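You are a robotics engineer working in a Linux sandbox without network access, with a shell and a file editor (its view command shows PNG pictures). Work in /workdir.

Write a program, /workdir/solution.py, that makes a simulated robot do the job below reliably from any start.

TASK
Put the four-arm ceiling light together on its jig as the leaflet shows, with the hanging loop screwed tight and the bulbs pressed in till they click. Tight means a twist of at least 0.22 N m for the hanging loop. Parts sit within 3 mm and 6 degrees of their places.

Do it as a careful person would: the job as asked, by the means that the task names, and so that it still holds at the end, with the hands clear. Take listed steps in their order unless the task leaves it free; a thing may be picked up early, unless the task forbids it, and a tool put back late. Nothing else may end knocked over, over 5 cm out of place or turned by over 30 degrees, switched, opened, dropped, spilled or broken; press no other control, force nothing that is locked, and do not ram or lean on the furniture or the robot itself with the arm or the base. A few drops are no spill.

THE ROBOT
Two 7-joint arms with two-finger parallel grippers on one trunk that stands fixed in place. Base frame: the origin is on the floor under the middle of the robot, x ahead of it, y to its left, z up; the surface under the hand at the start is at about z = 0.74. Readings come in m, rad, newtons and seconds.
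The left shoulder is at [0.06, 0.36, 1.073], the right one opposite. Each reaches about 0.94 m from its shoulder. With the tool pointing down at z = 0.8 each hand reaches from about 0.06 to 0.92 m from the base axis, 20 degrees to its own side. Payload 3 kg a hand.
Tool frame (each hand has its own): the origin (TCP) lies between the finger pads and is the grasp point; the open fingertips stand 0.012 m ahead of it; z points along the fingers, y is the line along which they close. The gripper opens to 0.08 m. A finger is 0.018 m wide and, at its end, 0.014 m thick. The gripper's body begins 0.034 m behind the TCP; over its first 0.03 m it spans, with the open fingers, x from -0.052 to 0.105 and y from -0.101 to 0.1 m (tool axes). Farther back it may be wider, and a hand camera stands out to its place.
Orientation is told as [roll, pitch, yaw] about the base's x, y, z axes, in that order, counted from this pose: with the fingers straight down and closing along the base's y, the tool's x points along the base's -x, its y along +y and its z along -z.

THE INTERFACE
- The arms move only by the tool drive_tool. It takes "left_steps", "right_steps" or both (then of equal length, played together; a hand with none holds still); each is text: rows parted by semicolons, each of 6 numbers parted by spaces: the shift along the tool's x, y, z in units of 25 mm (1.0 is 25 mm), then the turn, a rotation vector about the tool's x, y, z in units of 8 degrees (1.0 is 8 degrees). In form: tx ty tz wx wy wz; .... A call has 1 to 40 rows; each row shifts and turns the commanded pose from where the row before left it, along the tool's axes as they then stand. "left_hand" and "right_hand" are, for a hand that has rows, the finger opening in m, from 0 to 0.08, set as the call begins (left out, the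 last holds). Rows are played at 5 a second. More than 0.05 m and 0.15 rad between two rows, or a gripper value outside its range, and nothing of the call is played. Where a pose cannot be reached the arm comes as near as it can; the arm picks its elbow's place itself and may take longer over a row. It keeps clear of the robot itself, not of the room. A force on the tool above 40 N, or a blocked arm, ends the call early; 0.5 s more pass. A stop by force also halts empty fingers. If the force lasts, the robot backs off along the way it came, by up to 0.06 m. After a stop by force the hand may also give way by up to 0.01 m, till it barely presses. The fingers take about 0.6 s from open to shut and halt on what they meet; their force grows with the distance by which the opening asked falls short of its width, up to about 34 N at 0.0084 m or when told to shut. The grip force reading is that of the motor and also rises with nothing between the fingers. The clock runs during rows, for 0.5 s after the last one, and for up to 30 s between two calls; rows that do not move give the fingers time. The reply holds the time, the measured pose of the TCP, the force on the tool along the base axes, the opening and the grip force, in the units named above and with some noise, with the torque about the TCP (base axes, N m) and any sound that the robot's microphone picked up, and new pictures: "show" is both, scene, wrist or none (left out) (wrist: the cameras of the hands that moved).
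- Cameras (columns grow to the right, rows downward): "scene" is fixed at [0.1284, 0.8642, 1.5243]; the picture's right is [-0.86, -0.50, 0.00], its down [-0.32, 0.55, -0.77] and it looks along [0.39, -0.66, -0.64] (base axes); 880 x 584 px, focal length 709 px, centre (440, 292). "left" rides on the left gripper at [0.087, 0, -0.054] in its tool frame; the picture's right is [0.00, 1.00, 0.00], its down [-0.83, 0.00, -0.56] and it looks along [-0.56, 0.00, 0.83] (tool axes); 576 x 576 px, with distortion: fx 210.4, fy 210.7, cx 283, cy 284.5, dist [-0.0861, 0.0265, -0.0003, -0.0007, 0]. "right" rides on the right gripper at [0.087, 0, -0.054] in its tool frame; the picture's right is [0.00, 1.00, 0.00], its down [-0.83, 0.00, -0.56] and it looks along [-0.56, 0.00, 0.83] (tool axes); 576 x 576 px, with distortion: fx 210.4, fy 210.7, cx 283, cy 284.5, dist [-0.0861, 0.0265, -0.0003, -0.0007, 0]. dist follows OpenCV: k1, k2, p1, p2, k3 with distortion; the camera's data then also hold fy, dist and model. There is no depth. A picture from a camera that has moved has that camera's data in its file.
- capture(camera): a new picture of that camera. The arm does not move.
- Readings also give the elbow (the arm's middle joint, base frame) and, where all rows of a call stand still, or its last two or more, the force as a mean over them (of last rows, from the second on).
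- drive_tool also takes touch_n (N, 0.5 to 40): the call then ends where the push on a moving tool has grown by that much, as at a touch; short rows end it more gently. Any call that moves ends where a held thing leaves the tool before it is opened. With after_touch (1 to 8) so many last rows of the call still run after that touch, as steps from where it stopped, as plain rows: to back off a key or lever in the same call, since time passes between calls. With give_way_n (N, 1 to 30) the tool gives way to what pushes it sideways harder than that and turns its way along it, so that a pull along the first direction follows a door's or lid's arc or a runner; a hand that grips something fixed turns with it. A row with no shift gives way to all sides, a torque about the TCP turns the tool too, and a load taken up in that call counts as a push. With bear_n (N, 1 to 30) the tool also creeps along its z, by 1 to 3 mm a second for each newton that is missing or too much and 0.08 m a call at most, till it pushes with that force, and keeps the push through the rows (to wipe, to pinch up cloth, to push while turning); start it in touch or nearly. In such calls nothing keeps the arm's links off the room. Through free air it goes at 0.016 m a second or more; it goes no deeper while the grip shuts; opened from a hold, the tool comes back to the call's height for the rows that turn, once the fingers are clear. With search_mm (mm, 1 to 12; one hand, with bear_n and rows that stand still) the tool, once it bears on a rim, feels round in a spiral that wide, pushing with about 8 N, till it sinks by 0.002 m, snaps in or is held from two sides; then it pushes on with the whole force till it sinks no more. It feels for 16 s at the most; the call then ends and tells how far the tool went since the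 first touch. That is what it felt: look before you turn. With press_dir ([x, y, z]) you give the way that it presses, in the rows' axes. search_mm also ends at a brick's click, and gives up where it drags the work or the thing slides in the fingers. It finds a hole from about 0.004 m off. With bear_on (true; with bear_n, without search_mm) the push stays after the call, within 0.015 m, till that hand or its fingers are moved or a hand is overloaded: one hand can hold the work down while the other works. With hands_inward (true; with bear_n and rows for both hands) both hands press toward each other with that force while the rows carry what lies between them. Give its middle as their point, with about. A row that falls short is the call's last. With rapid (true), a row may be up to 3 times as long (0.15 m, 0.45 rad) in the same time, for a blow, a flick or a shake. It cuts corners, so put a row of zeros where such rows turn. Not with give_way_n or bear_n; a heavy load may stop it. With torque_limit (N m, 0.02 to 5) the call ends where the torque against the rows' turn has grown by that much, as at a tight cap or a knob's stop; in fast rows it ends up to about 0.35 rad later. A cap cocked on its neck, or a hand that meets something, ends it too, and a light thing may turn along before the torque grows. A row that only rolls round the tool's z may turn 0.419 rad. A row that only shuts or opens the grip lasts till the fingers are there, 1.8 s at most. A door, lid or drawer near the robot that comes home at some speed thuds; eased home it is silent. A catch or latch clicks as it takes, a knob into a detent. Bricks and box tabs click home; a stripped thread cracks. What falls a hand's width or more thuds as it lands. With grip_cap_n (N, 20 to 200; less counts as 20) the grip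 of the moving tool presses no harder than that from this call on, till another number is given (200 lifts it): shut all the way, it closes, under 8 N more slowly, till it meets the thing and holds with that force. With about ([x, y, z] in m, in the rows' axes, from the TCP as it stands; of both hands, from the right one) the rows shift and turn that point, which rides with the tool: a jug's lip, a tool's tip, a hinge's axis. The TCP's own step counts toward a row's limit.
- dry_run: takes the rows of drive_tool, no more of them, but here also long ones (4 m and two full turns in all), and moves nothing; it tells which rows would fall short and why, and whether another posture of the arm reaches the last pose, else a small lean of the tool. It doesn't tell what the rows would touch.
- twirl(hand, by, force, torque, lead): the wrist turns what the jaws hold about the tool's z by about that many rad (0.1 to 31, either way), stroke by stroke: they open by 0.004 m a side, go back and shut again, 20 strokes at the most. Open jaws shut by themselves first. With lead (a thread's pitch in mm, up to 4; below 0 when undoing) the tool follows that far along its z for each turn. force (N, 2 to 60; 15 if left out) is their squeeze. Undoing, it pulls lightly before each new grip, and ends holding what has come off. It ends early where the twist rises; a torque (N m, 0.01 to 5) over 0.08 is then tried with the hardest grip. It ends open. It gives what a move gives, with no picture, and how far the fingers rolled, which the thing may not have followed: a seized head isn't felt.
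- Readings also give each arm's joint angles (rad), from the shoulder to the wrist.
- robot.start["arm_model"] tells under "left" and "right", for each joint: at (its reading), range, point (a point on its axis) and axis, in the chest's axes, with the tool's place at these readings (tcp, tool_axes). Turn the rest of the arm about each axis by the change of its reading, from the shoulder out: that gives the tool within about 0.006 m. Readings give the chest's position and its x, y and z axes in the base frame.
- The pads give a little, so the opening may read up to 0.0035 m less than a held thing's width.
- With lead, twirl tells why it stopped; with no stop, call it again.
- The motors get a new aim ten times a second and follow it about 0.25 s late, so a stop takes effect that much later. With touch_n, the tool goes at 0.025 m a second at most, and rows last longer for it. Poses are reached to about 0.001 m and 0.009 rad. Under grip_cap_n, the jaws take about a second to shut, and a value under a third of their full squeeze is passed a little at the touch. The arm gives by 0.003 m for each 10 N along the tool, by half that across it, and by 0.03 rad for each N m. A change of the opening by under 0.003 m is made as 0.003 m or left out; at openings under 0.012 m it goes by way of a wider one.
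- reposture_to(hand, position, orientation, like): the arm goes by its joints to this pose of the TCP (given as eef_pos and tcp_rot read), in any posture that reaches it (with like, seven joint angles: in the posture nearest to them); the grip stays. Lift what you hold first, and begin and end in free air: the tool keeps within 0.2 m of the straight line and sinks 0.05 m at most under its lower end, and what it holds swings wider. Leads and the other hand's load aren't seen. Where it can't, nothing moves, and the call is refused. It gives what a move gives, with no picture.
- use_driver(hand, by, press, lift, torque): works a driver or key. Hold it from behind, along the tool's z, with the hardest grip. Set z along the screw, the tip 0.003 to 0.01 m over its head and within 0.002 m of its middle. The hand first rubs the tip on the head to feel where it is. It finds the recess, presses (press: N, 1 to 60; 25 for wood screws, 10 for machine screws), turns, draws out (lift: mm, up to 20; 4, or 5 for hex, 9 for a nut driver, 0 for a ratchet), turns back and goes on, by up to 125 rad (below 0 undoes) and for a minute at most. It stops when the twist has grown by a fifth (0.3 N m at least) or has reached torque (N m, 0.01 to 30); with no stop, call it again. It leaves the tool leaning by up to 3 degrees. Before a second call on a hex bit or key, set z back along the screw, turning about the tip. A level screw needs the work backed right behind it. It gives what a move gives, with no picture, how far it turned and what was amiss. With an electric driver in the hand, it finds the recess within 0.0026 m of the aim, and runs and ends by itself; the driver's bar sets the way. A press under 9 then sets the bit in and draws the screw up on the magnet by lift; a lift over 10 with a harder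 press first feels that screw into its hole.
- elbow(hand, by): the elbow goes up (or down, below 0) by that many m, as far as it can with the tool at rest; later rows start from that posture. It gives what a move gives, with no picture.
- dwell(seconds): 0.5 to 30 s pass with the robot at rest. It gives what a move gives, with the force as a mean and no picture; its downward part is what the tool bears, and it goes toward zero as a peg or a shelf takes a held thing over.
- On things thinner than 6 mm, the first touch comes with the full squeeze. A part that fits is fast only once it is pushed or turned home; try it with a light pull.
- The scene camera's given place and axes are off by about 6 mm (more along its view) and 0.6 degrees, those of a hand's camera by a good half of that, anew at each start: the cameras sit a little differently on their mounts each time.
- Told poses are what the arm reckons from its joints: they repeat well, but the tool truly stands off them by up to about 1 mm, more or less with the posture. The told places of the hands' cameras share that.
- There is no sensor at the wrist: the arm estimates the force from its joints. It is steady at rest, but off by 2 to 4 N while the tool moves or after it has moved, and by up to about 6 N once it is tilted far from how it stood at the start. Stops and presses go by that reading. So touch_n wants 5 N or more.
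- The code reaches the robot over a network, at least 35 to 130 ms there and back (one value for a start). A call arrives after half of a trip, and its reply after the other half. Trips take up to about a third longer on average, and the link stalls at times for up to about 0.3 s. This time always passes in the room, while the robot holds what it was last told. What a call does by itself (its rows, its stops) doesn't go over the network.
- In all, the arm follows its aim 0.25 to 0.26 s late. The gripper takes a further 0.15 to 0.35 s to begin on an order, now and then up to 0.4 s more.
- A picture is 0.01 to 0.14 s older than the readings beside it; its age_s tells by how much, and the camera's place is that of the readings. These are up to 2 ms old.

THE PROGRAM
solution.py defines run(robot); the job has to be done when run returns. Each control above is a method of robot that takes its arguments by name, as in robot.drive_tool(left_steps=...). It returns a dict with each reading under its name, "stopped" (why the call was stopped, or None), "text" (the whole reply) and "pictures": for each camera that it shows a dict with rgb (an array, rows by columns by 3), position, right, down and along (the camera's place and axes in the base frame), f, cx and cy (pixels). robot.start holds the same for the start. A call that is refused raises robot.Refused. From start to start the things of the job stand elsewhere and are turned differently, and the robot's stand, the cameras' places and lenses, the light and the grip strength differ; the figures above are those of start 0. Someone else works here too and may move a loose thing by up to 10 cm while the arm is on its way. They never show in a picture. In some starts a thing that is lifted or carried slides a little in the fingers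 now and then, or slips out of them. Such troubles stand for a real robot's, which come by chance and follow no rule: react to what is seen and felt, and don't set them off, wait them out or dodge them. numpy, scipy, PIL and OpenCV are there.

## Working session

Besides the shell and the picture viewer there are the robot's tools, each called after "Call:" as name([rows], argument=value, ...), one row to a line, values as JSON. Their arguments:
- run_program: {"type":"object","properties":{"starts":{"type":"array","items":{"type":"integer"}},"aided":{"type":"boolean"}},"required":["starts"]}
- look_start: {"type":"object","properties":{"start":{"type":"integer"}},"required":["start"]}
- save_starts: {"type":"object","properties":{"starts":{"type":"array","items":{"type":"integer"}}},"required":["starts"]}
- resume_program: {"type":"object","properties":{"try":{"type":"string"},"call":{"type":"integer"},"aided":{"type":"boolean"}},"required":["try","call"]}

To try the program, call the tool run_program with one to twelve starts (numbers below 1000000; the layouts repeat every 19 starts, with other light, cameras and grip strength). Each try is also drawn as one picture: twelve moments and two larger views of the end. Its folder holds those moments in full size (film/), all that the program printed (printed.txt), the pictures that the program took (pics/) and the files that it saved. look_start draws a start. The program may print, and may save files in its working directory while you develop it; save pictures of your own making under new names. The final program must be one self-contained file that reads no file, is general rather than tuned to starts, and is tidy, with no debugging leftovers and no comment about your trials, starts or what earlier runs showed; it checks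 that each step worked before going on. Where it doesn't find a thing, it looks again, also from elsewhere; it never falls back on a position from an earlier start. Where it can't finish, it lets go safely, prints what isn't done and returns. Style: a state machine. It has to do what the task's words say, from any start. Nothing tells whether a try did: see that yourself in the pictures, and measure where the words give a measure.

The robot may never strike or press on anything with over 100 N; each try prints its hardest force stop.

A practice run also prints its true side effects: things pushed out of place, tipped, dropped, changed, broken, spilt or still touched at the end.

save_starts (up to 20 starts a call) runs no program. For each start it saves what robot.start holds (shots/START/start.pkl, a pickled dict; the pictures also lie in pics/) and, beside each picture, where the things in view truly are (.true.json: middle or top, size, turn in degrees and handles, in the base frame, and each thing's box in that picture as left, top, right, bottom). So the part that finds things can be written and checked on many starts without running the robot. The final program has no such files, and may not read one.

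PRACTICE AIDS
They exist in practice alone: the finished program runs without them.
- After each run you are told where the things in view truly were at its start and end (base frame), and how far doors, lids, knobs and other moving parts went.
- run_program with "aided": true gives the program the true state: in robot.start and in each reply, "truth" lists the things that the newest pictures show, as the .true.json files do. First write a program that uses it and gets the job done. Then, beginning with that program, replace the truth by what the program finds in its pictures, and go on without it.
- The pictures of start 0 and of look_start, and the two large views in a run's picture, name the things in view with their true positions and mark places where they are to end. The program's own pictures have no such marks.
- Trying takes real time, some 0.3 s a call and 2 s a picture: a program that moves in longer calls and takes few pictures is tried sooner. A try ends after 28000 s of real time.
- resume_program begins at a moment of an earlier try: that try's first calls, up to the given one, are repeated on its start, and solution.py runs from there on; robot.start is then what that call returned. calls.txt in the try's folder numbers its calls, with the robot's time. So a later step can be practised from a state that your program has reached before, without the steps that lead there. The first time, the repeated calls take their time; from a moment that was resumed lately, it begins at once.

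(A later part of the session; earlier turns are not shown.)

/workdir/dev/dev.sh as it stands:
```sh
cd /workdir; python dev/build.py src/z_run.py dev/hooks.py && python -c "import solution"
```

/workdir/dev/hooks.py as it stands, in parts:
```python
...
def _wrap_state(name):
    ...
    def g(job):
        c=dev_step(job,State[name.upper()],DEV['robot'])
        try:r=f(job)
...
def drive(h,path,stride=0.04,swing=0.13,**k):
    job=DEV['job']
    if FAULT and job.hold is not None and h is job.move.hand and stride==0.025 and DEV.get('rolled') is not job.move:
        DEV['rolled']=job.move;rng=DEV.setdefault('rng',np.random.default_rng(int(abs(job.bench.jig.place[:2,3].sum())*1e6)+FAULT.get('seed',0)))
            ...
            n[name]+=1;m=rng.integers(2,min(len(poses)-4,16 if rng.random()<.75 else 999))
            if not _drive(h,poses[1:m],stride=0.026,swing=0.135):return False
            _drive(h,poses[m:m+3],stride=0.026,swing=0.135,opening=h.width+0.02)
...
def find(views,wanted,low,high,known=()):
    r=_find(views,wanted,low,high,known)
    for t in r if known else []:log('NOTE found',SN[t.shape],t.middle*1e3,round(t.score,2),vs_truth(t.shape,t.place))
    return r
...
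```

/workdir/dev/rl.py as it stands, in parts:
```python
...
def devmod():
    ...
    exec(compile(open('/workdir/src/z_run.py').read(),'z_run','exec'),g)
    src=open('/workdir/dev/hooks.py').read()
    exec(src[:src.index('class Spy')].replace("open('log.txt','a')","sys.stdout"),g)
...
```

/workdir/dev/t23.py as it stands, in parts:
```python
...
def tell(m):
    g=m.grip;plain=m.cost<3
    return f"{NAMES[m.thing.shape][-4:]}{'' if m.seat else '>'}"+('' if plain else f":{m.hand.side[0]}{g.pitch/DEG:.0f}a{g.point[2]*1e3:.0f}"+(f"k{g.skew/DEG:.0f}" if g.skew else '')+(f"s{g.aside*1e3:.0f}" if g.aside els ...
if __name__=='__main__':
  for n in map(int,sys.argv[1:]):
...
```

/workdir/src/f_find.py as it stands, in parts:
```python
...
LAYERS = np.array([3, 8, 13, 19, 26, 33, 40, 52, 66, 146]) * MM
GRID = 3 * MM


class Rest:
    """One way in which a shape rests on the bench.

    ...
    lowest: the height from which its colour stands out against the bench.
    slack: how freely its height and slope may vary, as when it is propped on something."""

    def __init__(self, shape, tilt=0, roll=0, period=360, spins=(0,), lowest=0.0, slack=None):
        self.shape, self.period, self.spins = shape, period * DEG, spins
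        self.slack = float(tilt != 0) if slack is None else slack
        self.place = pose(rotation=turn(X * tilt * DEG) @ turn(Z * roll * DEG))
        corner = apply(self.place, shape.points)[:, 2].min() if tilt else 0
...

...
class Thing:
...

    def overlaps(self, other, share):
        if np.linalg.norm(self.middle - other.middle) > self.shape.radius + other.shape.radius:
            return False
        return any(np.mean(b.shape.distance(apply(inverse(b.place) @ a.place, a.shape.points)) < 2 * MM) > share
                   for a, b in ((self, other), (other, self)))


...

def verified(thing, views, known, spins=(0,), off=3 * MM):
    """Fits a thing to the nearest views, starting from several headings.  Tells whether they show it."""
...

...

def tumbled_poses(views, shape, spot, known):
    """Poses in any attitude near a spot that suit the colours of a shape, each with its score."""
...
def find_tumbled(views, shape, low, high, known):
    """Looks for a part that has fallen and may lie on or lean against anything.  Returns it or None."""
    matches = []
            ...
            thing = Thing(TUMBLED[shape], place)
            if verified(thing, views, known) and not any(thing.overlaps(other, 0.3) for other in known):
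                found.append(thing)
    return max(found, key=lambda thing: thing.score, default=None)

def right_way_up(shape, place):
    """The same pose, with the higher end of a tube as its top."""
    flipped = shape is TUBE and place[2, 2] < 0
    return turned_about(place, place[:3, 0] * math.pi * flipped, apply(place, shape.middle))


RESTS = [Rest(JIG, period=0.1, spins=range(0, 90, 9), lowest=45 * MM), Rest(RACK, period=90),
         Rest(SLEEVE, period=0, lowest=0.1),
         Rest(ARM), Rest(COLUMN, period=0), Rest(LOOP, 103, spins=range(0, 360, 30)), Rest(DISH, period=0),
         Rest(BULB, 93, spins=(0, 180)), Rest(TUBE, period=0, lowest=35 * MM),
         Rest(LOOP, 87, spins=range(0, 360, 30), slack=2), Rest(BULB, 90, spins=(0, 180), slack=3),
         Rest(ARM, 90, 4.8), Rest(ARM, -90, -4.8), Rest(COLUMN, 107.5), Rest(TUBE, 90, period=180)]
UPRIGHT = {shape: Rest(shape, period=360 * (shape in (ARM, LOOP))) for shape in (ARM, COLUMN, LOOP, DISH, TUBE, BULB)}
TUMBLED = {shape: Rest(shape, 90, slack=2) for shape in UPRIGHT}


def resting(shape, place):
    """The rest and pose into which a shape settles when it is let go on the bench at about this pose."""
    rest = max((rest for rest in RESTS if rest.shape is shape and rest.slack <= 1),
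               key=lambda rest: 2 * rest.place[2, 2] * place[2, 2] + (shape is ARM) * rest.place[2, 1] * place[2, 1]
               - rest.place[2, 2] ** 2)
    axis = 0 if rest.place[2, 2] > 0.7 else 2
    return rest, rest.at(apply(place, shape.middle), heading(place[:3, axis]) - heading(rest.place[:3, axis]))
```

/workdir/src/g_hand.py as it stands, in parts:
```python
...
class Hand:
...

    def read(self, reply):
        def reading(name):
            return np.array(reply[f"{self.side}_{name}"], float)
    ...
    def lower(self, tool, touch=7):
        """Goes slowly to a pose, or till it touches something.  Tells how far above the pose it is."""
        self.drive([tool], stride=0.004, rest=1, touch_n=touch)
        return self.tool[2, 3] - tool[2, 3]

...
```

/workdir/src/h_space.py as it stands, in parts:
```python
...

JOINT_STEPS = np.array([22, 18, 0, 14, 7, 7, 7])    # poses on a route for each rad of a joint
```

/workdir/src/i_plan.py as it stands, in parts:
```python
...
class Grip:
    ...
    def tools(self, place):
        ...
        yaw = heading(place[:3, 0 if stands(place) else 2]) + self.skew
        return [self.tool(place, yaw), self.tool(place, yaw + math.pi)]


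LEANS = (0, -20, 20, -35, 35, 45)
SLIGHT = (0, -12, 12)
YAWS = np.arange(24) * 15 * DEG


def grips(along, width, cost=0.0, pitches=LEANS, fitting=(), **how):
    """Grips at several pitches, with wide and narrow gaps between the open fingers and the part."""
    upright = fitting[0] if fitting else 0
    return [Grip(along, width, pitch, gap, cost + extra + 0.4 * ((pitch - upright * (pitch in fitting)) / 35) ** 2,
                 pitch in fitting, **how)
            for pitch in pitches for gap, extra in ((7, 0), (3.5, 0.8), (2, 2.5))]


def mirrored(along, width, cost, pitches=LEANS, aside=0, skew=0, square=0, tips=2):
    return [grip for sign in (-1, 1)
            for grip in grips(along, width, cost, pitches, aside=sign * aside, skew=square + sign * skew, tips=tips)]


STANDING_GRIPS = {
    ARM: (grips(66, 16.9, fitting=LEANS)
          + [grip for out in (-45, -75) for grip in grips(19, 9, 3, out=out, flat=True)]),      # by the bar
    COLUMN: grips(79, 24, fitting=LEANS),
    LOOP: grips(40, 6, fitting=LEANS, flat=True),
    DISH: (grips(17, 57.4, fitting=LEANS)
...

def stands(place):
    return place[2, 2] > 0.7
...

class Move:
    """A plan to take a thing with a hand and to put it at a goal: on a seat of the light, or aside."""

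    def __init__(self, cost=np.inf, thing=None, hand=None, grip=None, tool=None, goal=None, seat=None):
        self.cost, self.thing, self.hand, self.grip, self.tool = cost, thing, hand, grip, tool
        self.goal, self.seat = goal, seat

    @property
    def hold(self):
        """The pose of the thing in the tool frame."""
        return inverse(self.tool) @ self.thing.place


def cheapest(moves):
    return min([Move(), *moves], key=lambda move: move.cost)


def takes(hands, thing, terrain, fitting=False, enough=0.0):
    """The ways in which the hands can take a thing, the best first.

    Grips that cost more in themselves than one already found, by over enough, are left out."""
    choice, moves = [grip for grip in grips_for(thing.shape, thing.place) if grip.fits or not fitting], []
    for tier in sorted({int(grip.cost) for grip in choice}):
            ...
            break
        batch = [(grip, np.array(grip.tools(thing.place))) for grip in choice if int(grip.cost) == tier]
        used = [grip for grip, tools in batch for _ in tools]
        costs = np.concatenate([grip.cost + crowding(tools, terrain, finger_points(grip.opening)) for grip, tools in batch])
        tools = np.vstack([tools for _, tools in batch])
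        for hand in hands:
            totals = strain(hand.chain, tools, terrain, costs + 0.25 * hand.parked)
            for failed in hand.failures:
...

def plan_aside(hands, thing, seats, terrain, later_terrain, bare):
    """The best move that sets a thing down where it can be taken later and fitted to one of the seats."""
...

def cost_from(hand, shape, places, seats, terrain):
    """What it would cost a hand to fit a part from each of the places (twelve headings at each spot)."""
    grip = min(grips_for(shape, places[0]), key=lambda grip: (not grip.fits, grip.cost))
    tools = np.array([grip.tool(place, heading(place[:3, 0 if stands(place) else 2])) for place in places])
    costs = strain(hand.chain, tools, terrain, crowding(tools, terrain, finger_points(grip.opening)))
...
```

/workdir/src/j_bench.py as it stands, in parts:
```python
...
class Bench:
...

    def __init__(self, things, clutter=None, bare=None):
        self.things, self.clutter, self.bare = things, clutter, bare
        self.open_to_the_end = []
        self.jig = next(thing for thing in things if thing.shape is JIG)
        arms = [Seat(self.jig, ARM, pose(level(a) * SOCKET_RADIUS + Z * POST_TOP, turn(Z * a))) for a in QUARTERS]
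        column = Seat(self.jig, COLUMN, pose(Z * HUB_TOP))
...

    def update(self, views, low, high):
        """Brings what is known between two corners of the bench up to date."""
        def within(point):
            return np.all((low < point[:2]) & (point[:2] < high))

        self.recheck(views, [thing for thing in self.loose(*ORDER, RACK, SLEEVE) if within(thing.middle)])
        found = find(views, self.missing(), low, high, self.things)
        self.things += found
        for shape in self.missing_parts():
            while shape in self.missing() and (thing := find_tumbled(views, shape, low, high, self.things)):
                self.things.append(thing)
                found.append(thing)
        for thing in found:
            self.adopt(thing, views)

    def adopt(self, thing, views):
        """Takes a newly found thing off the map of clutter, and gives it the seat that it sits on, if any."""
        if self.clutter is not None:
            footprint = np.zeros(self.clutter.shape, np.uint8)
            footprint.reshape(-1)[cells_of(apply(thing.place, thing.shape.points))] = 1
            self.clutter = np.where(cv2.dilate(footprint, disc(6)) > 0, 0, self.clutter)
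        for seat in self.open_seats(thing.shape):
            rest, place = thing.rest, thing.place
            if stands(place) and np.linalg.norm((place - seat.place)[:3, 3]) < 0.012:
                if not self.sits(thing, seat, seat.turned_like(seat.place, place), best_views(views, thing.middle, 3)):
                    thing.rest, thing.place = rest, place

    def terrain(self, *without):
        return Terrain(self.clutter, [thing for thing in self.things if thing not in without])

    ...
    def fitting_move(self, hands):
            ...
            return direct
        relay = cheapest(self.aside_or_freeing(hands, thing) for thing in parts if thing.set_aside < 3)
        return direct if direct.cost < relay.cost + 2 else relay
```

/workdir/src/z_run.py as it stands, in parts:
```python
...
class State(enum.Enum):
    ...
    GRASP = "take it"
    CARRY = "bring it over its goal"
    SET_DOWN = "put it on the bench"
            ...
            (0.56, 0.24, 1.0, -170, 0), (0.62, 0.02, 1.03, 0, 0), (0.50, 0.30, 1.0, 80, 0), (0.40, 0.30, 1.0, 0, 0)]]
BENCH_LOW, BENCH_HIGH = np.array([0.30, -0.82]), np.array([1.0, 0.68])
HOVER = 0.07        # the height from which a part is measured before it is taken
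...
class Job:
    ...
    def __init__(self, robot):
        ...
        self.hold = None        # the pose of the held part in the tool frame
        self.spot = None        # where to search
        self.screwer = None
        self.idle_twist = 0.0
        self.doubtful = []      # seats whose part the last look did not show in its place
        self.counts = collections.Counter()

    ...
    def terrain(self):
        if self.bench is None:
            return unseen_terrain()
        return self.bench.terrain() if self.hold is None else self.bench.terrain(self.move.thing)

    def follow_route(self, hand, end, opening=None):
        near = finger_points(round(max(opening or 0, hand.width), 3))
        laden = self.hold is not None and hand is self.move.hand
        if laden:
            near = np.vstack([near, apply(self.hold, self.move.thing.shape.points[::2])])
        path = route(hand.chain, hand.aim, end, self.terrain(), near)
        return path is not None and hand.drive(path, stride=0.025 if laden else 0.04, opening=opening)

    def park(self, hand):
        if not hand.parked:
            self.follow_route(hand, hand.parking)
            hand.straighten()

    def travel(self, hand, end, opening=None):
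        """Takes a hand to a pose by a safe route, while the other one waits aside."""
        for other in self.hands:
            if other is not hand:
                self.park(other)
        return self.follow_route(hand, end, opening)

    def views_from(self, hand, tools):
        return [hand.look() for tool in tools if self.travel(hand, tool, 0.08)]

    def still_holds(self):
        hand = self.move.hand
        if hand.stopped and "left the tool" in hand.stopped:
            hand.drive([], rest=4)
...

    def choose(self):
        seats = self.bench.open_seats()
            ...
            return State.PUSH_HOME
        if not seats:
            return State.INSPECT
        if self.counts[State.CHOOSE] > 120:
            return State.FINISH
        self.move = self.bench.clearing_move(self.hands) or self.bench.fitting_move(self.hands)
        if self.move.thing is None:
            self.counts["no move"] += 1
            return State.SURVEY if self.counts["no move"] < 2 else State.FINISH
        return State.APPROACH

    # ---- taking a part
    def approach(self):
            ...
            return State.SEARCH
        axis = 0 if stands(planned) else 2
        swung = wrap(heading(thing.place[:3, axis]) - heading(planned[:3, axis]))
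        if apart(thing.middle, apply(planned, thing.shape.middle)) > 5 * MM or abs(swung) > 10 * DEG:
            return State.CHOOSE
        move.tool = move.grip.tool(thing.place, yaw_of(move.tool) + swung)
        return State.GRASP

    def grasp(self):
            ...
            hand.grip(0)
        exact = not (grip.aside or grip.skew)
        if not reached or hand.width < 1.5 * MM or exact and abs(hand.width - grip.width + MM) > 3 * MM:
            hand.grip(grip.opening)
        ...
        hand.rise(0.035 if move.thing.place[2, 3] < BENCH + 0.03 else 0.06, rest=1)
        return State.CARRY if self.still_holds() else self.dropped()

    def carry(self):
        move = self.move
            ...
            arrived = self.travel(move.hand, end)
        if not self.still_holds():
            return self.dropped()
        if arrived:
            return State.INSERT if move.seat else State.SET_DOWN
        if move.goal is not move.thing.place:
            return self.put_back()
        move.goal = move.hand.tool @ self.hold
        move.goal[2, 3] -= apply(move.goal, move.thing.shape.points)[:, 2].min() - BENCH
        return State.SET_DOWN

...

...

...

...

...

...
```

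View /workdir/dev/a.png

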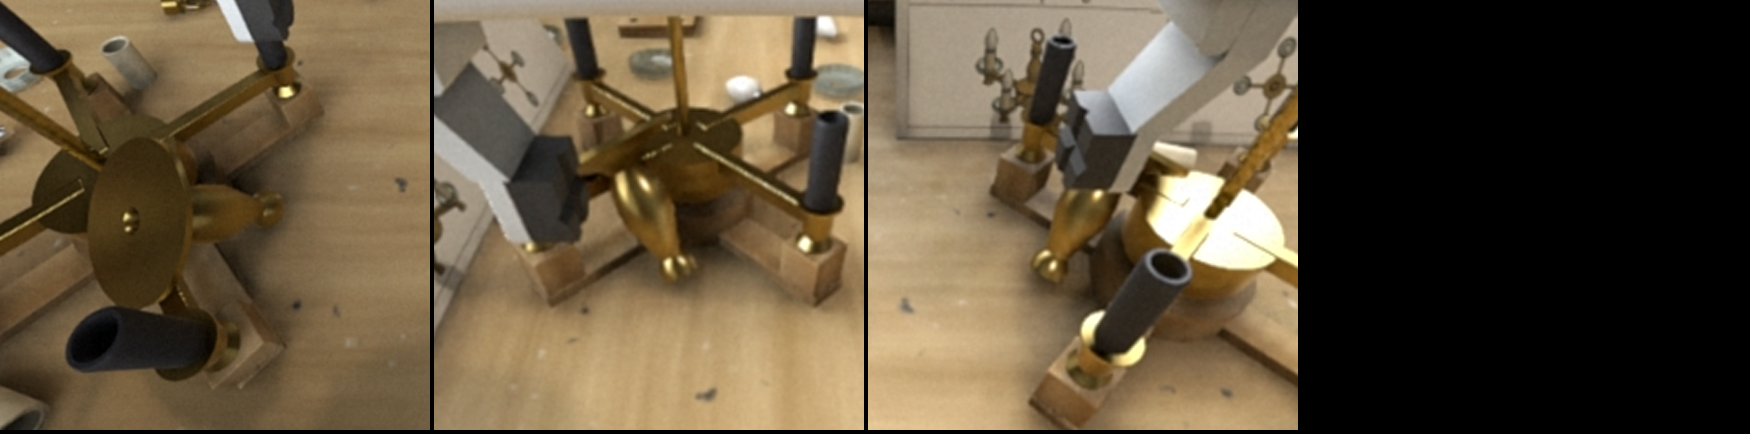

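```bash
cd /workdir; cp -r src dev/src_026; cat > /tmp/e2.py <<'E'
exec(open('/workdir/dev/ed.py').read())
# ---------------- finding
sub('f_find.py','''GRID = 3 * MM

''','''GRID = 3 * MM
HINT = 0.32     # the share of its outline from which a match is worth a closer look

''')
sub('f_find.py','''    slack: how freely its height and slope may vary, as when it is propped on something."""

    def __init__(self, shape, tilt=0, roll=0, period=360, spins=(0,), lowest=0.0, slack=None):
        self.shape, self.period, self.spins = shape, period * DEG, spins
''','''    slack: how freely its height and slope may vary, as when it is propped on something.
    sure: the share of its outline that the pictures must show."""

    def __init__(self, shape, tilt=0, roll=0, period=360, spins=(0,), lowest=0.0, slack=None, sure=0.45):
        self.shape, self.period, self.spins, self.sure = shape, period * DEG, spins, sure
''')
sub('f_find.py','''    def overlaps(self, other, share):
        if np.linalg.norm(self.middle - other.middle) > self.shape.radius + other.shape.radius:
            return False
        return any(np.mean(b.shape.distance(apply(inverse(b.place) @ a.place, a.shape.points)) < 2 * MM) > share
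                   for a, b in ((self, other), (other, self)))
''','''    @property
    def sure(self):
        return self.score > self.rest.sure

    def overlaps(self, other, share, gap=2 * MM):
        if np.linalg.norm(self.middle - other.middle) > self.shape.radius + other.shape.radius:
            return False
        return any(np.mean(b.shape.distance(apply(inverse(b.place) @ a.place, a.shape.points)) < gap) > share
                   for a, b in ((self, other), (other, self)))

    def floats(self, others):
        """Whether nothing would hold it up where it is."""
        high = apply(self.place, self.shape.points)[:, 2].min() > BENCH + 0.025
        return high and not any(self.overlaps(other, 0, 4 * MM) for other in others)
''')
between_('f_find.py','def verified(','def tumbled_poses(','''def verify(thing, views, known):
    """Fits a thing to the nearest views, starting from several headings, and scores how well they show it.

    It takes two views.  Of four or more the worst is left out, for something unknown may stand in its way."""
    near, others = best_views(views, thing.middle), around(known, thing.middle)

    def fitted(place, count):
        return measure(thing.shape, place, near[:count], thing.rest.ways(place, 3 * MM), others)

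    count = 2 if len(thing.rest.spins) > 2 else 4
    tries = [fitted(turned_about(thing.place, Z * spin * DEG, thing.middle), count) for spin in thing.rest.spins]
    place, support = max(tries, key=lambda fit: fit[1])
    if support > 0.25:
        thing.place, _ = fitted(place, len(near))
        outlines = [Outline(thing.shape, thing.place, [view], others) for view in near]
        shares = sorted((outline.support(), len(outline.levers)) for outline in outlines if len(outline.levers) >= 12)
        if len(shares) > 1:
            supports, sizes = zip(*shares[len(shares) > 3:])
            thing.score = np.average(supports, weights=sizes)


def find(views, wanted, low, high, known=()):
    """Looks between two corners of the bench for so many things of each shape, beside the known ones.

    Returns the things that it is sure of, and those that the views only hint at."""
    layers, found, hints = None, [], []
    for rest in RESTS:
        missing = wanted.get(rest.shape, 0) - sum(thing.shape is rest.shape for thing in found)
        misses = 0
        if missing > 0 and (layers is None or found and rest.shape is LOOP):
            layers = Layers(views, low, high, [*known, *found])
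        for place, _ in sorted(layers.matches(rest) if missing > 0 else [], key=lambda match: -match[1]):
            thing, others = Thing(rest, place), [*known, *found]
            if any(thing.overlaps(other, 0.3) for other in others):
                continue
            verify(thing, views, others)
            if thing.score > HINT and not any(thing.overlaps(other, 0.08) for other in others):
                (found if thing.sure else hints).append(thing)
            missing, misses = missing - (thing in found), misses + (thing not in found)
            if missing == 0 or misses == 10:
                break
    return found, hints


''')
sub('f_find.py','''    """Looks for a part that has fallen and may lie on or lean against anything.  Returns it or None."""''',
'''    """Looks for a part that has fallen and may lie on or lean against anything.  Returns the best match or None."""''')
sub('f_find.py','''            if verified(thing, views, known) and not any(thing.overlaps(other, 0.3) for other in known):
''','''            verify(thing, views, known)
            if thing.score > HINT and not thing.floats(known) and not any(thing.overlaps(other, 0.3) for other in known):
''')
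between_('f_find.py','def right_way_up(','def resting(','''def right_way_up(shape, place):
    """The same solid in the same place: a round one with its x level, a tube with its higher end as its top."""
    if shape not in ROUND:
        return place
    axis = place[:3, 2] * (-1 if shape is TUBE and place[2, 2] < 0 else 1)
    rotation = turn(Z * (heading(axis) + math.pi / 2)) @ turn(X * angle_between(Z, axis))
    return pose(apply(place, shape.middle) - rotation @ shape.middle, rotation)


ROUND = (COLUMN, DISH, TUBE, BULB)
RESTS = [Rest(JIG, period=0.1, spins=range(0, 90, 9), lowest=45 * MM, sure=0.36), Rest(RACK, period=90, sure=0.48),
         Rest(SLEEVE, period=0, lowest=0.1, sure=0.36),
         Rest(ARM), Rest(COLUMN, period=0), Rest(LOOP, 103, spins=range(0, 360, 30)), Rest(DISH, period=0, sure=0.42),
         Rest(BULB, 93, spins=(0, 180), sure=0.47), Rest(TUBE, period=0, lowest=35 * MM),
         Rest(LOOP, 87, spins=range(0, 360, 30), slack=2), Rest(BULB, 90, spins=(0, 180), slack=3, sure=0.47),
         Rest(ARM, 90, 4.8), Rest(ARM, -90, -4.8), Rest(COLUMN, 107.5), Rest(TUBE, 90, period=180),
         Rest(DISH, 180, period=0)]
UPRIGHT = {shape: Rest(shape, period=360 * (shape not in ROUND)) for shape in (ARM, LOOP, *ROUND)}
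TUMBLED = {shape: Rest(shape, 90, slack=2) for shape in UPRIGHT}


''')
sub('f_find.py',"    axis = 0 if rest.place[2, 2] > 0.7 else 2\n","    axis = 0 if abs(rest.place[2, 2]) > 0.7 else 2\n")
# ---------------- hand
sub('g_hand.py','''        self.drive([tool], stride=0.004, rest=1, touch_n=touch)
''','''        near = between(tool, self.aim, min(8 * MM / max(np.linalg.norm((tool - self.aim)[:3, 3]), MM), 1))
        self.drive(stepped([near, tool], 1.6 * MM, 0.13), stride=0.004, rest=1, touch_n=touch)
''')
sub('g_hand.py','''    def read(self, reply):
''','''    @property
    def twisted(self):
        """Whether the shoulder has swung over, which soon brings its joints to their ends."""
        return abs(self.angles[2]) > 1.7

    def read(self, reply):
''')
# ---------------- space
sub('h_space.py','''JOINT_STEPS = np.array''','''def lowered(chain, path, terrain, near):
    """The same route as low over the bench as is safe, so that a load cannot fall far."""
    drops = np.arange(0, 0.3, 0.012)
    tools = np.array([shifted(tool, -Z * drop) for tool in path[:-1] for drop in drops])
    costs = crowding(tools, terrain, near)
    costs[(costs > 0.23) | (carried(tools, near)[..., 2].min(1) < BENCH + 0.025)] = np.inf
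    costs = strain(chain, tools, terrain, costs).reshape(-1, len(drops))
    safe = (costs < np.inf) & (costs < costs[:, :1] + 0.3)
    points = tools[::len(drops), :3, 3]
    heights = ndimage.maximum_filter1d(points[:, 2] - drops[np.cumprod(safe[:, 1:], 1).sum(1)], 3)
    heights = (heights - 0.025 * np.abs(np.subtract.outer(*[np.arange(len(points))] * 2))).max(1)
    return [shifted(tool, Z * min(height - tool[2, 3], 0)) for tool, height in zip(path, heights)] + path[-1:]


JOINT_STEPS = np.array''')
# ---------------- planning
sub('i_plan.py','''        return [self.tool(place, yaw), self.tool(place, yaw + math.pi)]

''','''        return [self.tool(place, yaw), self.tool(place, yaw + math.pi)]

    def follow(self, tool, before, place):
        """The pose of the tool that was planned for one place of the part, for a place near it."""
        axis = 0 if stands(before) else 2
        return self.tool(place, yaw_of(tool) + heading(place[:3, axis]) - heading(before[:3, axis]))


class Pinch(Grip):
    """The last resort for a part in any attitude: the fingers close square across its axis, from any side."""

    def __init__(self, along, width, out=0, spins=range(0, 360, 15), lay=np.eye(3)):
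        super().__init__(along, width, 0, 6, 7, False, out)
        self.rotations = lay @ np.array([tool_rotation(spin * DEG, pitch) for spin in spins for pitch in YAWS])

    def tools(self, place):
        rotations = place[:3, :3] @ self.rotations
        rotations = rotations[(rotations[:, 2, 2] < -0.5) & (np.abs(rotations[:, 2, 1]) < 0.6)]
        tools = np.array([pose(apply(place, self.point) - back * each[:, 2], each)
                          for each in rotations for back in (0, 7 * MM)]).reshape(-1, 4, 4)
        return tools[carried(tools, finger_points(self.opening))[..., 2].min(1) > BENCH + MM]

    def follow(self, tool, before, place):
        return place @ inverse(before) @ tool

''')
between_('i_plan.py','''def stands(place):''','class Move:','''PINCHES = {
    ARM: [Pinch(66, 16.9), Pinch(45, 16.9)]
    + [Pinch(18.7, 11, out, range(0, 360, 90), turn(Y * math.pi / 2)) for out in (-30, -50, -70)],
    COLUMN: [Pinch(79, 24), Pinch(42, 33.6), Pinch(16, 20)],
    LOOP: [Pinch(7, 20.9), Pinch(31.7, 32.2, spins=range(0, 360, 90))],
    DISH: [Pinch(7, 57.4), Pinch(13, 57.4)],
    TUBE: [Pinch(8, 23.5), Pinch(20, 23.5), Pinch(33, 23.5)],
    BULB: [Pinch(28, 24.8), Pinch(7, 9.4)]}


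def stands(place):
    return place[2, 2] > 0.7


def flipped(place):
    return place[2, 2] < -0.7


def grips_for(shape, place):
    usual = {} if flipped(place) else STANDING_GRIPS if stands(place) else LYING_GRIPS
    return usual.get(shape, []) + PINCHES[shape]


''')
sub('i_plan.py','''    """A plan to take a thing with a hand and to put it at a goal: on a seat of the light, or aside."""

    def __init__(self, cost=np.inf, thing=None, hand=None, grip=None, tool=None, goal=None, seat=None):
        self.cost, self.thing, self.hand, self.grip, self.tool = cost, thing, hand, grip, tool
        self.goal, self.seat = goal, seat
''','''    """A plan to take a thing with a hand and to put it at a goal: on a seat of the light, or aside.

    With a taker, the thing is handed over on the way, and that hand puts it at the goal."""

    def __init__(self, cost=np.inf, thing=None, hand=None, grip=None, tool=None, goal=None, seat=None, taker=None):
        self.cost, self.thing, self.hand, self.grip, self.tool = cost, thing, hand, grip, tool
        self.goal, self.seat, self.taker = goal, seat, taker
''')
sub('i_plan.py','''        batch = [(grip, np.array(grip.tools(thing.place))) for grip in choice if int(grip.cost) == tier]
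        used = [grip for grip, tools in batch for _ in tools]
''','''        batch = [(grip, np.array(grip.tools(thing.place))) for grip in choice if int(grip.cost) == tier]
        if isinstance(batch[0][0], Pinch):
            itself = Terrain(np.zeros_like(terrain.top), [thing])
            batch = [(grip, tools[crowding(tools, itself, finger_points(grip.opening)) < 8]) for grip, tools in batch]
        used = [grip for grip, tools in batch for _ in tools]
''')
between_('i_plan.py','def plan_aside(','def cost_from(','''def equal_holds(take):
    """The hold of a take; for a pinched round part those turns of it in which the fingers close along its x."""
    if not isinstance(take.grip, Pinch) or take.thing.shape not in ROUND:
        return [take.hold]
    return [take.hold @ pose(rotation=turn(Z * (heading(take.hold[1]) + half))) for half in (0, math.pi)]


def plan_aside(hands, thing, seats, terrain, later_terrain, bare):
    """The best move that sets a thing down where it can be taken later and fitted to one of the seats."""
    options, best = distinct(takes(hands, thing, terrain, enough=2), 16), Move()
    spots = open_spots(later_terrain, bare, thing.shape.radius, thing.middle) if options else []
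    for rest in [rest for rest in RESTS if rest.shape is thing.shape and rest.slack <= 1 and spots]:
        places = np.array([rest.at(spot, yaw) for spot in spots for yaw in YAWS[::2]])
        if stands(thing.place) and not stands(places[0]):
            continue
        later = np.min([cost_from(hand, thing.shape, places, seats, later_terrain) for hand in hands], 0)
        later = later + np.linalg.norm(places[:, :2, 3] - thing.middle[:2], axis=1)
        for take, hold in [(take, hold) for take in options for hold in equal_holds(take)]:
            tools, fingers = places @ inverse(hold), finger_points(take.grip.opening)
            if take.cost + later.min() + 0.3 < best.cost and apply(tools[0], fingers)[:, 2].min() > BENCH - 0.012:
                costs = strain(take.hand.chain, tools, terrain, take.cost + later + crowding(tools, terrain, fingers))
                goal = tools[costs.argmin()] @ take.hold
                best = cheapest([best, Move(costs.min(), thing, take.hand, take.grip, take.tool, goal)])
    return best


def plan_turning_over(hands, thing, terrain, bare):
    """The best move that takes a dish from behind and lets the other hand set it down the right way up."""
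    places = np.array([UPRIGHT[DISH].at(spot, yaw) for yaw in YAWS[::2]
                       for spot in open_spots(terrain, bare, DISH.radius, thing.middle)]).reshape(-1, 4, 4)
    tools, options, best = places @ inverse(HANDED_OVER), takes(hands, thing, terrain), Move()
    for giver, taker in (hands, hands[::-1]):
        take = cheapest(move for move in options if move.hand is giver and move.hold[2, 2] > 0.98)
        if take.thing and len(places):
            costs = strain(taker.chain, tools, terrain, take.cost + crowding(tools, terrain, finger_points(0.072)))
            best = cheapest([best, Move(costs.min(), thing, giver, take.grip, take.tool, places[costs.argmin()], taker=taker)])
    return best


HANDED_OVER = inverse(STANDING_GRIPS[DISH][0].tool(pose(Z * BENCH), 0)) @ pose(Z * BENCH)     # a dish in the taker's hand


''')
sub('i_plan.py','''    grip = min(grips_for(shape, places[0]), key=lambda grip: (not grip.fits, grip.cost))
''','''    if flipped(places[0]):
        return np.full(len(places), 8.0)
    grip = min(grips_for(shape, places[0]), key=lambda grip: (not grip.fits, grip.cost))
''')
# ---------------- bench
sub('j_bench.py','''    def __init__(self, things, clutter=None, bare=None):
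        self.things, self.clutter, self.bare = things, clutter, bare
        self.open_to_the_end = []
        self.jig = next(thing for thing in things if thing.shape is JIG)
''','''    def __init__(self, jig):
        self.jig, self.things = jig, [jig]
        self.clutter = self.bare = None
        self.hints = []             # matches for missing parts that want a closer look
        self.open_to_the_end = []   # parts that the light will not shut in
''')
between_('j_bench.py','    def update(','    def adopt(','''    def update(self, views, low, high):
        """Brings what is known between two corners of the bench up to date.

        A fitted part that is not seen keeps its seat unless it turns up elsewhere."""
        fitted = {seat: seat.part for seat in self.seats if seat.part}
        self.recheck(views, [thing for thing in self.things[1:] if np.all((low < thing.middle[:2]) & (thing.middle[:2] < high))])
        found, hints = find(views, self.missing(), low, high, self.things)
        self.things += found
        for shape in self.missing_parts():
            while shape in self.missing() and (thing := find_tumbled(views, shape, low, high, self.things)):
                if not thing.sure:
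                    hints.append(thing)
                    break
                self.things.append(thing)
                found.append(thing)
        for thing in found:
            self.adopt(thing, views)
        for seat, part in fitted.items():
            if seat.part is None and seat.shape in self.missing():
                seat.part = part
                self.things.append(part)
        self.hints = sorted(hints + self.hints, key=lambda hint: -hint.score)

    def next_hint(self, searched):
        """Where the likeliest match for a missing part lies that has not been searched yet, or None."""
        spots = [hint.middle for hint in self.hints if hint.shape in self.missing_parts()]
        return next((spot for spot in spots if all(apart(spot, other) > 0.06 for other in searched)), None)

''')
sub('j_bench.py','''        relay = cheapest(self.aside_or_freeing(hands, thing) for thing in parts if thing.set_aside < 3)
        return direct if direct.cost < relay.cost + 2 else relay
''','''        relay = cheapest(self.helping_move(hands, thing) for thing in parts if thing.set_aside < 4)
        return direct if direct.cost < relay.cost + 2 else relay

    def helping_move(self, hands, thing):
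        if thing.shape is DISH and flipped(thing.place):
            move = plan_turning_over(hands, thing, self.terrain(thing), self.bare)
            if move.thing:
                return move
        return self.aside_or_freeing(hands, thing)
''')
# ---------------- run
sub('z_run.py','''    CARRY = "bring''','''    HAND_OVER = "pass a dish that lay upside down to the other hand"
    CARRY = "bring''')
sub('z_run.py',"np.array([0.30, -0.82])","np.array([0.21, -0.82])")
sub('z_run.py','''        self.spot = None        # where to search
''','''        self.spot = None        # where to search
        self.searched = []      # the spots that have been searched since the last move
''')
sub('z_run.py','''        return path is not None and hand.drive(path, stride=0.025 if laden else 0.04, opening=opening)
''','''        if path is not None and laden:
            return hand.drive(lowered(hand.chain, path, terrain, near), stride=0.022)
        return path is not None and hand.drive(path, opening=opening)
''')
sub('z_run.py','''        path = route(hand.chain, hand.aim, end, self.terrain(), near)
''','''        terrain = self.terrain()
        path = route(hand.chain, hand.aim, end, terrain, near)
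''')
sub('z_run.py','''            if other is not hand:
                self.park(other)
''','''            if other is not hand or hand.twisted and self.hold is None:
                self.park(other)
''')
between_('z_run.py','            if self.bench is None:\n                things = find(','    def choose(','''            if self.bench is None:
                jigs, _ = find(views, {JIG: 1}, BENCH_LOW, BENCH_HIGH)
                if not jigs:
                    continue
                self.bench = Bench(*jigs)
            self.bench.update(views, BENCH_LOW, BENCH_HIGH)
            self.bench.clutter, self.bench.bare = map_clutter(views, self.bench.things)
            self.spot = self.bench.next_hint(self.searched)
            if len(self.calibrated) == 2 and (self.spot is not None or not self.bench.missing_parts()):
                break
        if self.bench is None:
            return State.FINISH
        return State.CHOOSE if self.spot is None else State.SEARCH

    def search(self):
        views = []
        for count, reach in ((3, 0.17), (6, 0.3)):
            hand, tools = viewpoints(self.hands, self.spot, self.terrain(), count)
            views += self.views_from(hand, [tool for tool in tools if all(np.abs(tool - v.tool).max() > 0.02 for v in views)])
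            low, high = np.maximum(self.spot[:2] - reach, BENCH_LOW), np.minimum(self.spot[:2] + reach, BENCH_HIGH)
            self.bench.update(views, low, high)
            if not self.bench.missing_parts():
                return State.CHOOSE
        self.searched.append(self.spot)
        self.spot = self.bench.next_hint(self.searched)
        if self.spot is not None and len(self.searched) % 3:
            return State.SEARCH
        return State.SURVEY if len(self.searched) < 7 and self.counts[State.SURVEY] < 8 else State.CHOOSE

''')
sub('z_run.py','''        if self.move.thing is None:
            self.counts["no move"] += 1
            return State.SURVEY if self.counts["no move"] < 2 else State.FINISH
''','''        if self.move.thing is None:
            self.counts["no move"] += 1
            return State.SURVEY if self.counts["no move"] < 2 else State.FINISH
        self.searched, self.bench.hints = [], []
''')
sub('z_run.py','''        axis = 0 if stands(planned) else 2
        swung = wrap(heading(thing.place[:3, axis]) - heading(planned[:3, axis]))
        if apart(thing.middle, apply(planned, thing.shape.middle)) > 5 * MM or abs(swung) > 10 * DEG:
            return State.CHOOSE
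        move.tool = move.grip.tool(thing.place, yaw_of(move.tool) + swung)
''','''        swung = np.linalg.norm(turn_vector((inverse(planned) @ thing.place)[:3, :3]))
        if apart(thing.middle, apply(planned, thing.shape.middle)) > 5 * MM or swung > 12 * DEG:
            return State.CHOOSE
        move.tool = move.grip.follow(move.tool, planned, thing.place)
''')
sub('z_run.py','''        exact = not (grip.aside or grip.skew)
''','''        exact = not (grip.aside or grip.skew or isinstance(grip, Pinch))
''')
sub('z_run.py','''        return State.CARRY if self.still_holds() else self.dropped()

''','''        if not self.still_holds():
            return self.dropped()
        return State.HAND_OVER if move.taker else State.CARRY

    def hand_over(self):
        move = self.move
        giver, taker = move.hand, move.taker
        waiting = {hand: hand.mirrored(0.5, 0.2, 1.1, 90) for hand in self.hands}
        facing = {hand: hand.mirrored(0.5, 0.1, 1.1, 90, 90) @ pose(rotation=turn(Z * 45 * DEG)) for hand in self.hands}
        met = self.travel(giver, waiting[giver]) and self.follow_route(taker, waiting[taker], 0.08)
        met = met and giver.drive([facing[giver], shifted(facing[giver], -Y * 0.1 * giver.outward)], stride=0.022)
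        if met:
            self.hold[1, 3] -= apply(self.hold, DISH.middle)[1]
            self.measure_hold(giver.look())
            dish = giver.tool @ self.hold
            rotation = turn(turn_onto(facing[taker][:3, 2], -dish[:3, 2])) @ facing[taker][:3, :3]
            tool = pose(apply(dish, inverse(HANDED_OVER)[:3, 3]), rotation)
            met = taker.drive([facing[taker], tool @ pose(-Z * 0.04)]) and taker.drive([tool], stride=0.004, rest=1, touch_n=7)
        if met:
            taker.grip(0)
            met = abs(taker.width - 56.4 * MM) < 4 * MM
        if met:
            giver.grip(0.08)
            self.move, self.hold = Move(0, move.thing, taker, STANDING_GRIPS[DISH][0], tool, move.goal), HANDED_OVER.copy()
            move.thing.rest, move.thing.place = UPRIGHT[DISH], move.goal
        else:
            taker.grip(0.08)
        for hand in (giver, taker) if met else (taker, giver):
            if hand.tool[2, 2] > -0.9:
                hand.drive([hand.aim @ pose(-Z * 0.06), waiting[hand]], stride=0.022)
        if not self.still_holds():
            return self.dropped()
        return State.CARRY if met else self.put_back()

''')
between_('z_run.py','    def inspect(','    def finish(','''    def inspect(self):
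        jig = self.bench.jig
        hand, tools = viewpoints(self.hands, jig.middle, self.terrain(), 5)
        views = self.views_from(hand, tools)
        self.bench.support(jig, views, jig.rest.ways(jig.place, MM))
        for seat in self.bench.seats:
            if not self.bench.sits(seat.part, seat, seat.turned_like(seat.place, seat.part.place), views):
                print(f"A {NAMES[seat.shape]} is not seen in its place.")
                self.spot = seat.part.middle
                self.bench.forget(seat.part)
        return State.SEARCH if self.bench.open_seats() else State.FINISH

''')
sub('z_run.py','''        if not seats:
            return State.INSPECT
''','''        if not seats:
            return State.INSPECT if self.counts[State.INSPECT] < 2 else State.FINISH
''')
sub('z_run.py','''        self.doubtful = []      # seats whose part the last look did not show in its place
''','')
sub('z_run.py','''        undone += [f"a {NAMES[seat.shape]} is not seen in its place" for seat in self.doubtful]
''','')
E
python /tmp/e2.py && python - <<'E'
s=open('/workdir/dev/hooks.py').read()
s=s.replace("stride==0.025","stride==0.022 and DEV.get('state')=='carry'").replace("stride=0.026","stride=0.023")
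s=s.replace("c=dev_step(job,State[name.upper()],DEV['robot'])","c=dev_step(job,State[name.upper()],DEV['robot']);DEV['state']=name")
s=s.replace("for t in r if known else []:log(","for t in r[1][:4]:log('    hint',SN[t.shape],t.middle*1e3,round(t.score,2))\n    for t in r[0] if len(known)>1 else []:log(")
s=s.replace("g=m.grip\n","g=m.grip\n    if isinstance(g,Pinch):return f'{m.hand.side} {SN[m.thing.shape]} {m.thing.middle*1e3} cost {m.cost:.1f} PINCH {g.point*1e3} z {m.tool[2,:3].round(2).tolist()} -> ASIDE {m.goal[:3,3]*1e3} {m.goal[2,2]:.2f} {m.taker and m.taker.side}'\n")
open('/workdir/dev/hooks.py','w').write(s)
E
sh dev/dev.sh; cat dev/t23.py dev/both.sh
```

```text
2513 lines
exec(open('/workdir/dev/env.py').read())
cv2.setNumThreads(1)
class Fake:
    def __init__(s,st):s.start=st
def world(n):
    st=pickle.load(open(f'/workdir/shots/{n}/start.pkl','rb')) if os.path.exists(f'/workdir/shots/{n}/start.pkl') else survey(n)[0]
    hands=[Hand(Fake(st),s) for s in SIDES]
    known=[Thing(RESTS[k],P) for k,P in pickle.load(open(f'/workdir/dev/found{n}.pkl','rb'))]
    return hands,Bench(known,*pickle.load(open(f'/workdir/dev/clutter{n}.pkl','rb')))
def tell(m):
    g=m.grip;plain=m.cost<3
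    return f"{NAMES[m.thing.shape][-4:]}{'' if m.seat else '>'}"+('' if plain else f":{m.hand.side[0]}{g.pitch/DEG:.0f}a{g.point[2]*1e3:.0f}"+(f"k{g.skew/DEG:.0f}" if g.skew else '')+(f"s{g.aside*1e3:.0f}" if g.aside else '')+(f"t{g.tips*1e3:.0f}" if g.tips!=.002 else '')+(f"g{(g.opening-g.width)*500:.0f}" if g.opening-g.width<.01 else '')+f":{m.cost:.1f}")
if __name__=='__main__':
  for n in map(int,sys.argv[1:]):
    hands,b=world(n);t0=time.process_time();out=[]
    for k in range(40):
        if not b.open_seats():break
        m=b.clearing_move(hands) or b.fitting_move(hands)
        if not m.thing:
            sh=b.open_seats()[0].shape;out.append('STUCK '+NAMES[sh]+str([(t.middle*1e3).round() for t in b.loose(sh)]))
            for s,t in zip(b.open_seats(sh),b.loose(sh)):s.part=t;t.place=s.place
            continue
        out.append(tell(m));m.thing.place=m.goal
        if m.seat:m.seat.part=m.thing
        else:m.thing.set_aside+=1
    print(n,'cpu',round(time.process_time()-t0),len(out),*out,flush=True)
export OPENBLAS_NUM_THREADS=1; python $1 1 2 3 4 5 6 7 8 9 > /tmp/a.txt 2>&1 & python $1 10 11 12 13 14 15 16 17 18 19 >/tmp/b.txt 2>&1; wait; cat /tmp/a.txt /tmp/b.txt
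```

```bash
cd /workdir; sed -i "s/    return hands,Bench(known,\*pickle.load(open(f'\/workdir\/dev\/clutter{n}.pkl','rb')))/    b=Bench(known[0]);b.things=known;b.clutter,b.bare=pickle.load(open(f'\/workdir\/dev\/clutter{n}.pkl','rb'));return hands,b/" dev/t23.py; cat > dev/u4.py <<'E'
exec(open('/workdir/dev/rl.py').read())
for run,c in (('026_start9',211),('026_start14',311),('026_start15',136),('026_start13',710)):
    job,state,c=ck(run,c);print(run,state,c)
    b=job.bench;b.hints=[]
    for t in b.things:
        if t.rest in TUMBLED.values():t.place=right_way_up(t.shape,t.place)
    if 'start15' in run:
        for s in b.open_seats(ARM,COLUMN,LOOP):s.part=b.loose(s.shape)[0];s.part.place=s.place
        for t in b.loose(DISH):
            if stands(t.place):s=b.open_seats(DISH)[0];s.part=t;t.place=s.place
    for k in range(4):
        t0=time.time();m=b.fitting_move(job.hands)
        if not m.thing:print('none');break
        g=m.grip;print(' ',m.hand.side,SN[m.thing.shape],m.thing.middle*1e3,m.thing.place[2,:3],'cost %.1f'%m.cost,type(g).__name__,m.tool[2,:3],g.point*1e3,bool(m.seat),m.goal[:3,3]*1e3,m.goal[2,:3],m.taker and m.taker.side,round(time.time()-t0,1))
        if m.seat:break
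        m.thing.rest,m.thing.place=resting(m.thing.shape,m.goal);m.thing.set_aside+=1
L=looks('026_start15');vs=[view_of(r) for c,r in L.items() if 128<c<=136]
for rest in (RESTS[6],RESTS[-1]):
    t=Thing(rest,rest.at(np.array([.647,-.002]),0));verify(t,vs,[]);print(len(vs),t.score)
E
python dev/u4.py
```

```text
026_start9 State.CHOOSE 211
  left LOOP [734.  189.8 747.9] [-0.   1.  -0.2] cost 1.5 Grip [ 0.  0. -1.] [0. 0. 8.] False [711.6 199.8 752.7] [ 0.   1.  -0.2] None 1.2
  left LOOP [700.  220.  747.3] [ 0.   1.  -0.2] cost 1.2 Grip [ 0.  0. -1.] [0. 0. 8.] False [711.6 199.8 752.7] [ 0.   1.  -0.2] None 1.1
none
026_start14 State.CHOOSE 311
none
026_start15 State.CHOOSE 136
none
026_start13 State.CHOOSE 710
none
4 0.0
4 0.46318330898783283
```

```bash
cd /workdir; cat > dev/u5.py <<'E'
exec(open('/workdir/dev/rl.py').read())
ims=[]
for run,c,sh in (('026_start9',211,ARM),('026_start14',311,COLUMN),('026_start15',136,DISH),('026_start13',710,DISH)):
    job,state,c=ck(run,c);b=job.bench
    t=[t for t in b.loose(sh) if not stands(t.place)][0];t.place=right_way_up(sh,t.place);print(run,t.middle*1e3,t.place[2,:3])
    ter=b.terrain(t);own=Terrain(np.zeros_like(ter.top),[t])
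    for g in PINCHES[sh]:
        T=g.tools(t.place);f=finger_points(g.opening)
        a=crowding(T,own,f)<8;fi=ter.room(carried(T,f))>=0 if len(T) else a;c=crowding(T,ter,f);s=[strain(h.chain,T,ter,np.where(a,c,np.inf)) for h in job.hands]
        print('  ',g.point*1e3,len(T),'own',a.sum(),'fingers',(a&fi).sum(),'body',(a&(c<np.inf)).sum(),'arms',[(x<np.inf).sum() for x in s],[round(x.min(),1) if len(x) else 0 for x in s])
    m=takes(job.hands,t,ter);print('  takes',len(m),m and round(m[0].cost,1))
    i,j=np.rint((t.middle[:2]-MAP_LOW)/CELL).astype(int);top=np.pad(b.terrain().top,100)[i:i+200,j:j+200]
    ims.append(cv2.resize(cv2.applyColorMap(np.uint8(np.clip((top-BENCH)/.2,0,1)*255),cv2.COLORMAP_JET)[::-1,::-1,::-1],(430,430),interpolation=0))
sheet(ims)
E
python dev/u5.py
```

```text
026_start9 [854.3 265.  749.5] [ 0.1  1.  -0. ]
   [ 0.  0. 66.] 12 own 10 fingers 7 body 0 arms [np.int64(0), np.int64(0)] [np.float64(inf), np.float64(inf)]
   [ 0.  0. 45.] 16 own 15 fingers 15 body 4 arms [np.int64(1), np.int64(0)] [np.float64(0.4), np.float64(inf)]
   [-30.    0.   18.7] 10 own 9 fingers 9 body 0 arms [np.int64(0), np.int64(0)] [np.float64(inf), np.float64(inf)]
   [-50.    0.   18.7] 6 own 6 fingers 6 body 0 arms [np.int64(0), np.int64(0)] [np.float64(inf), np.float64(inf)]
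   [-70.    0.   18.7] 2 own 2 fingers 2 body 0 arms [np.int64(0), np.int64(0)] [np.float64(inf), np.float64(inf)]
  takes 1 7.4
026_start14 [670.2  91.9 782.3] [ 0.   0.6 -0.8]
   [ 0.  0. 79.] 20 own 2 fingers 0 body 0 arms [np.int64(0), np.int64(0)] [np.float64(inf), np.float64(inf)]
   [ 0.  0. 42.] 356 own 0 fingers 0 body 0 arms [np.int64(0), np.int64(0)] [np.float64(inf), np.float64(inf)]
   [ 0.  0. 16.] 356 own 0 fingers 0 body 0 arms [np.int64(0), np.int64(0)] [np.float64(inf), np.float64(inf)]
  takes 0 []
026_start15 [646.5  -1.5 746.6] [ 0.   0.1 -1. ]
   [0. 0. 7.] 2 own 2 fingers 2 body 2 arms [np.int64(2), np.int64(2)] [np.float64(18.3), np.float64(18.3)]
   [ 0.  0. 13.] 0 own 0 fingers 0 body 0 arms [np.int64(0), np.int64(0)] [0, 0]
  takes 4 25.3
026_start13 [708.4 -36.3 747.5] [ 0.  0. -1.]
   [0. 0. 7.] 24 own 24 fingers 24 body 0 arms [np.int64(0), np.int64(0)] [np.float64(inf), np.float64(inf)]
   [ 0.  0. 13.] 0 own 0 fingers 0 body 0 arms [np.int64(0), np.int64(0)] [0, 0]
  takes 0 []
```

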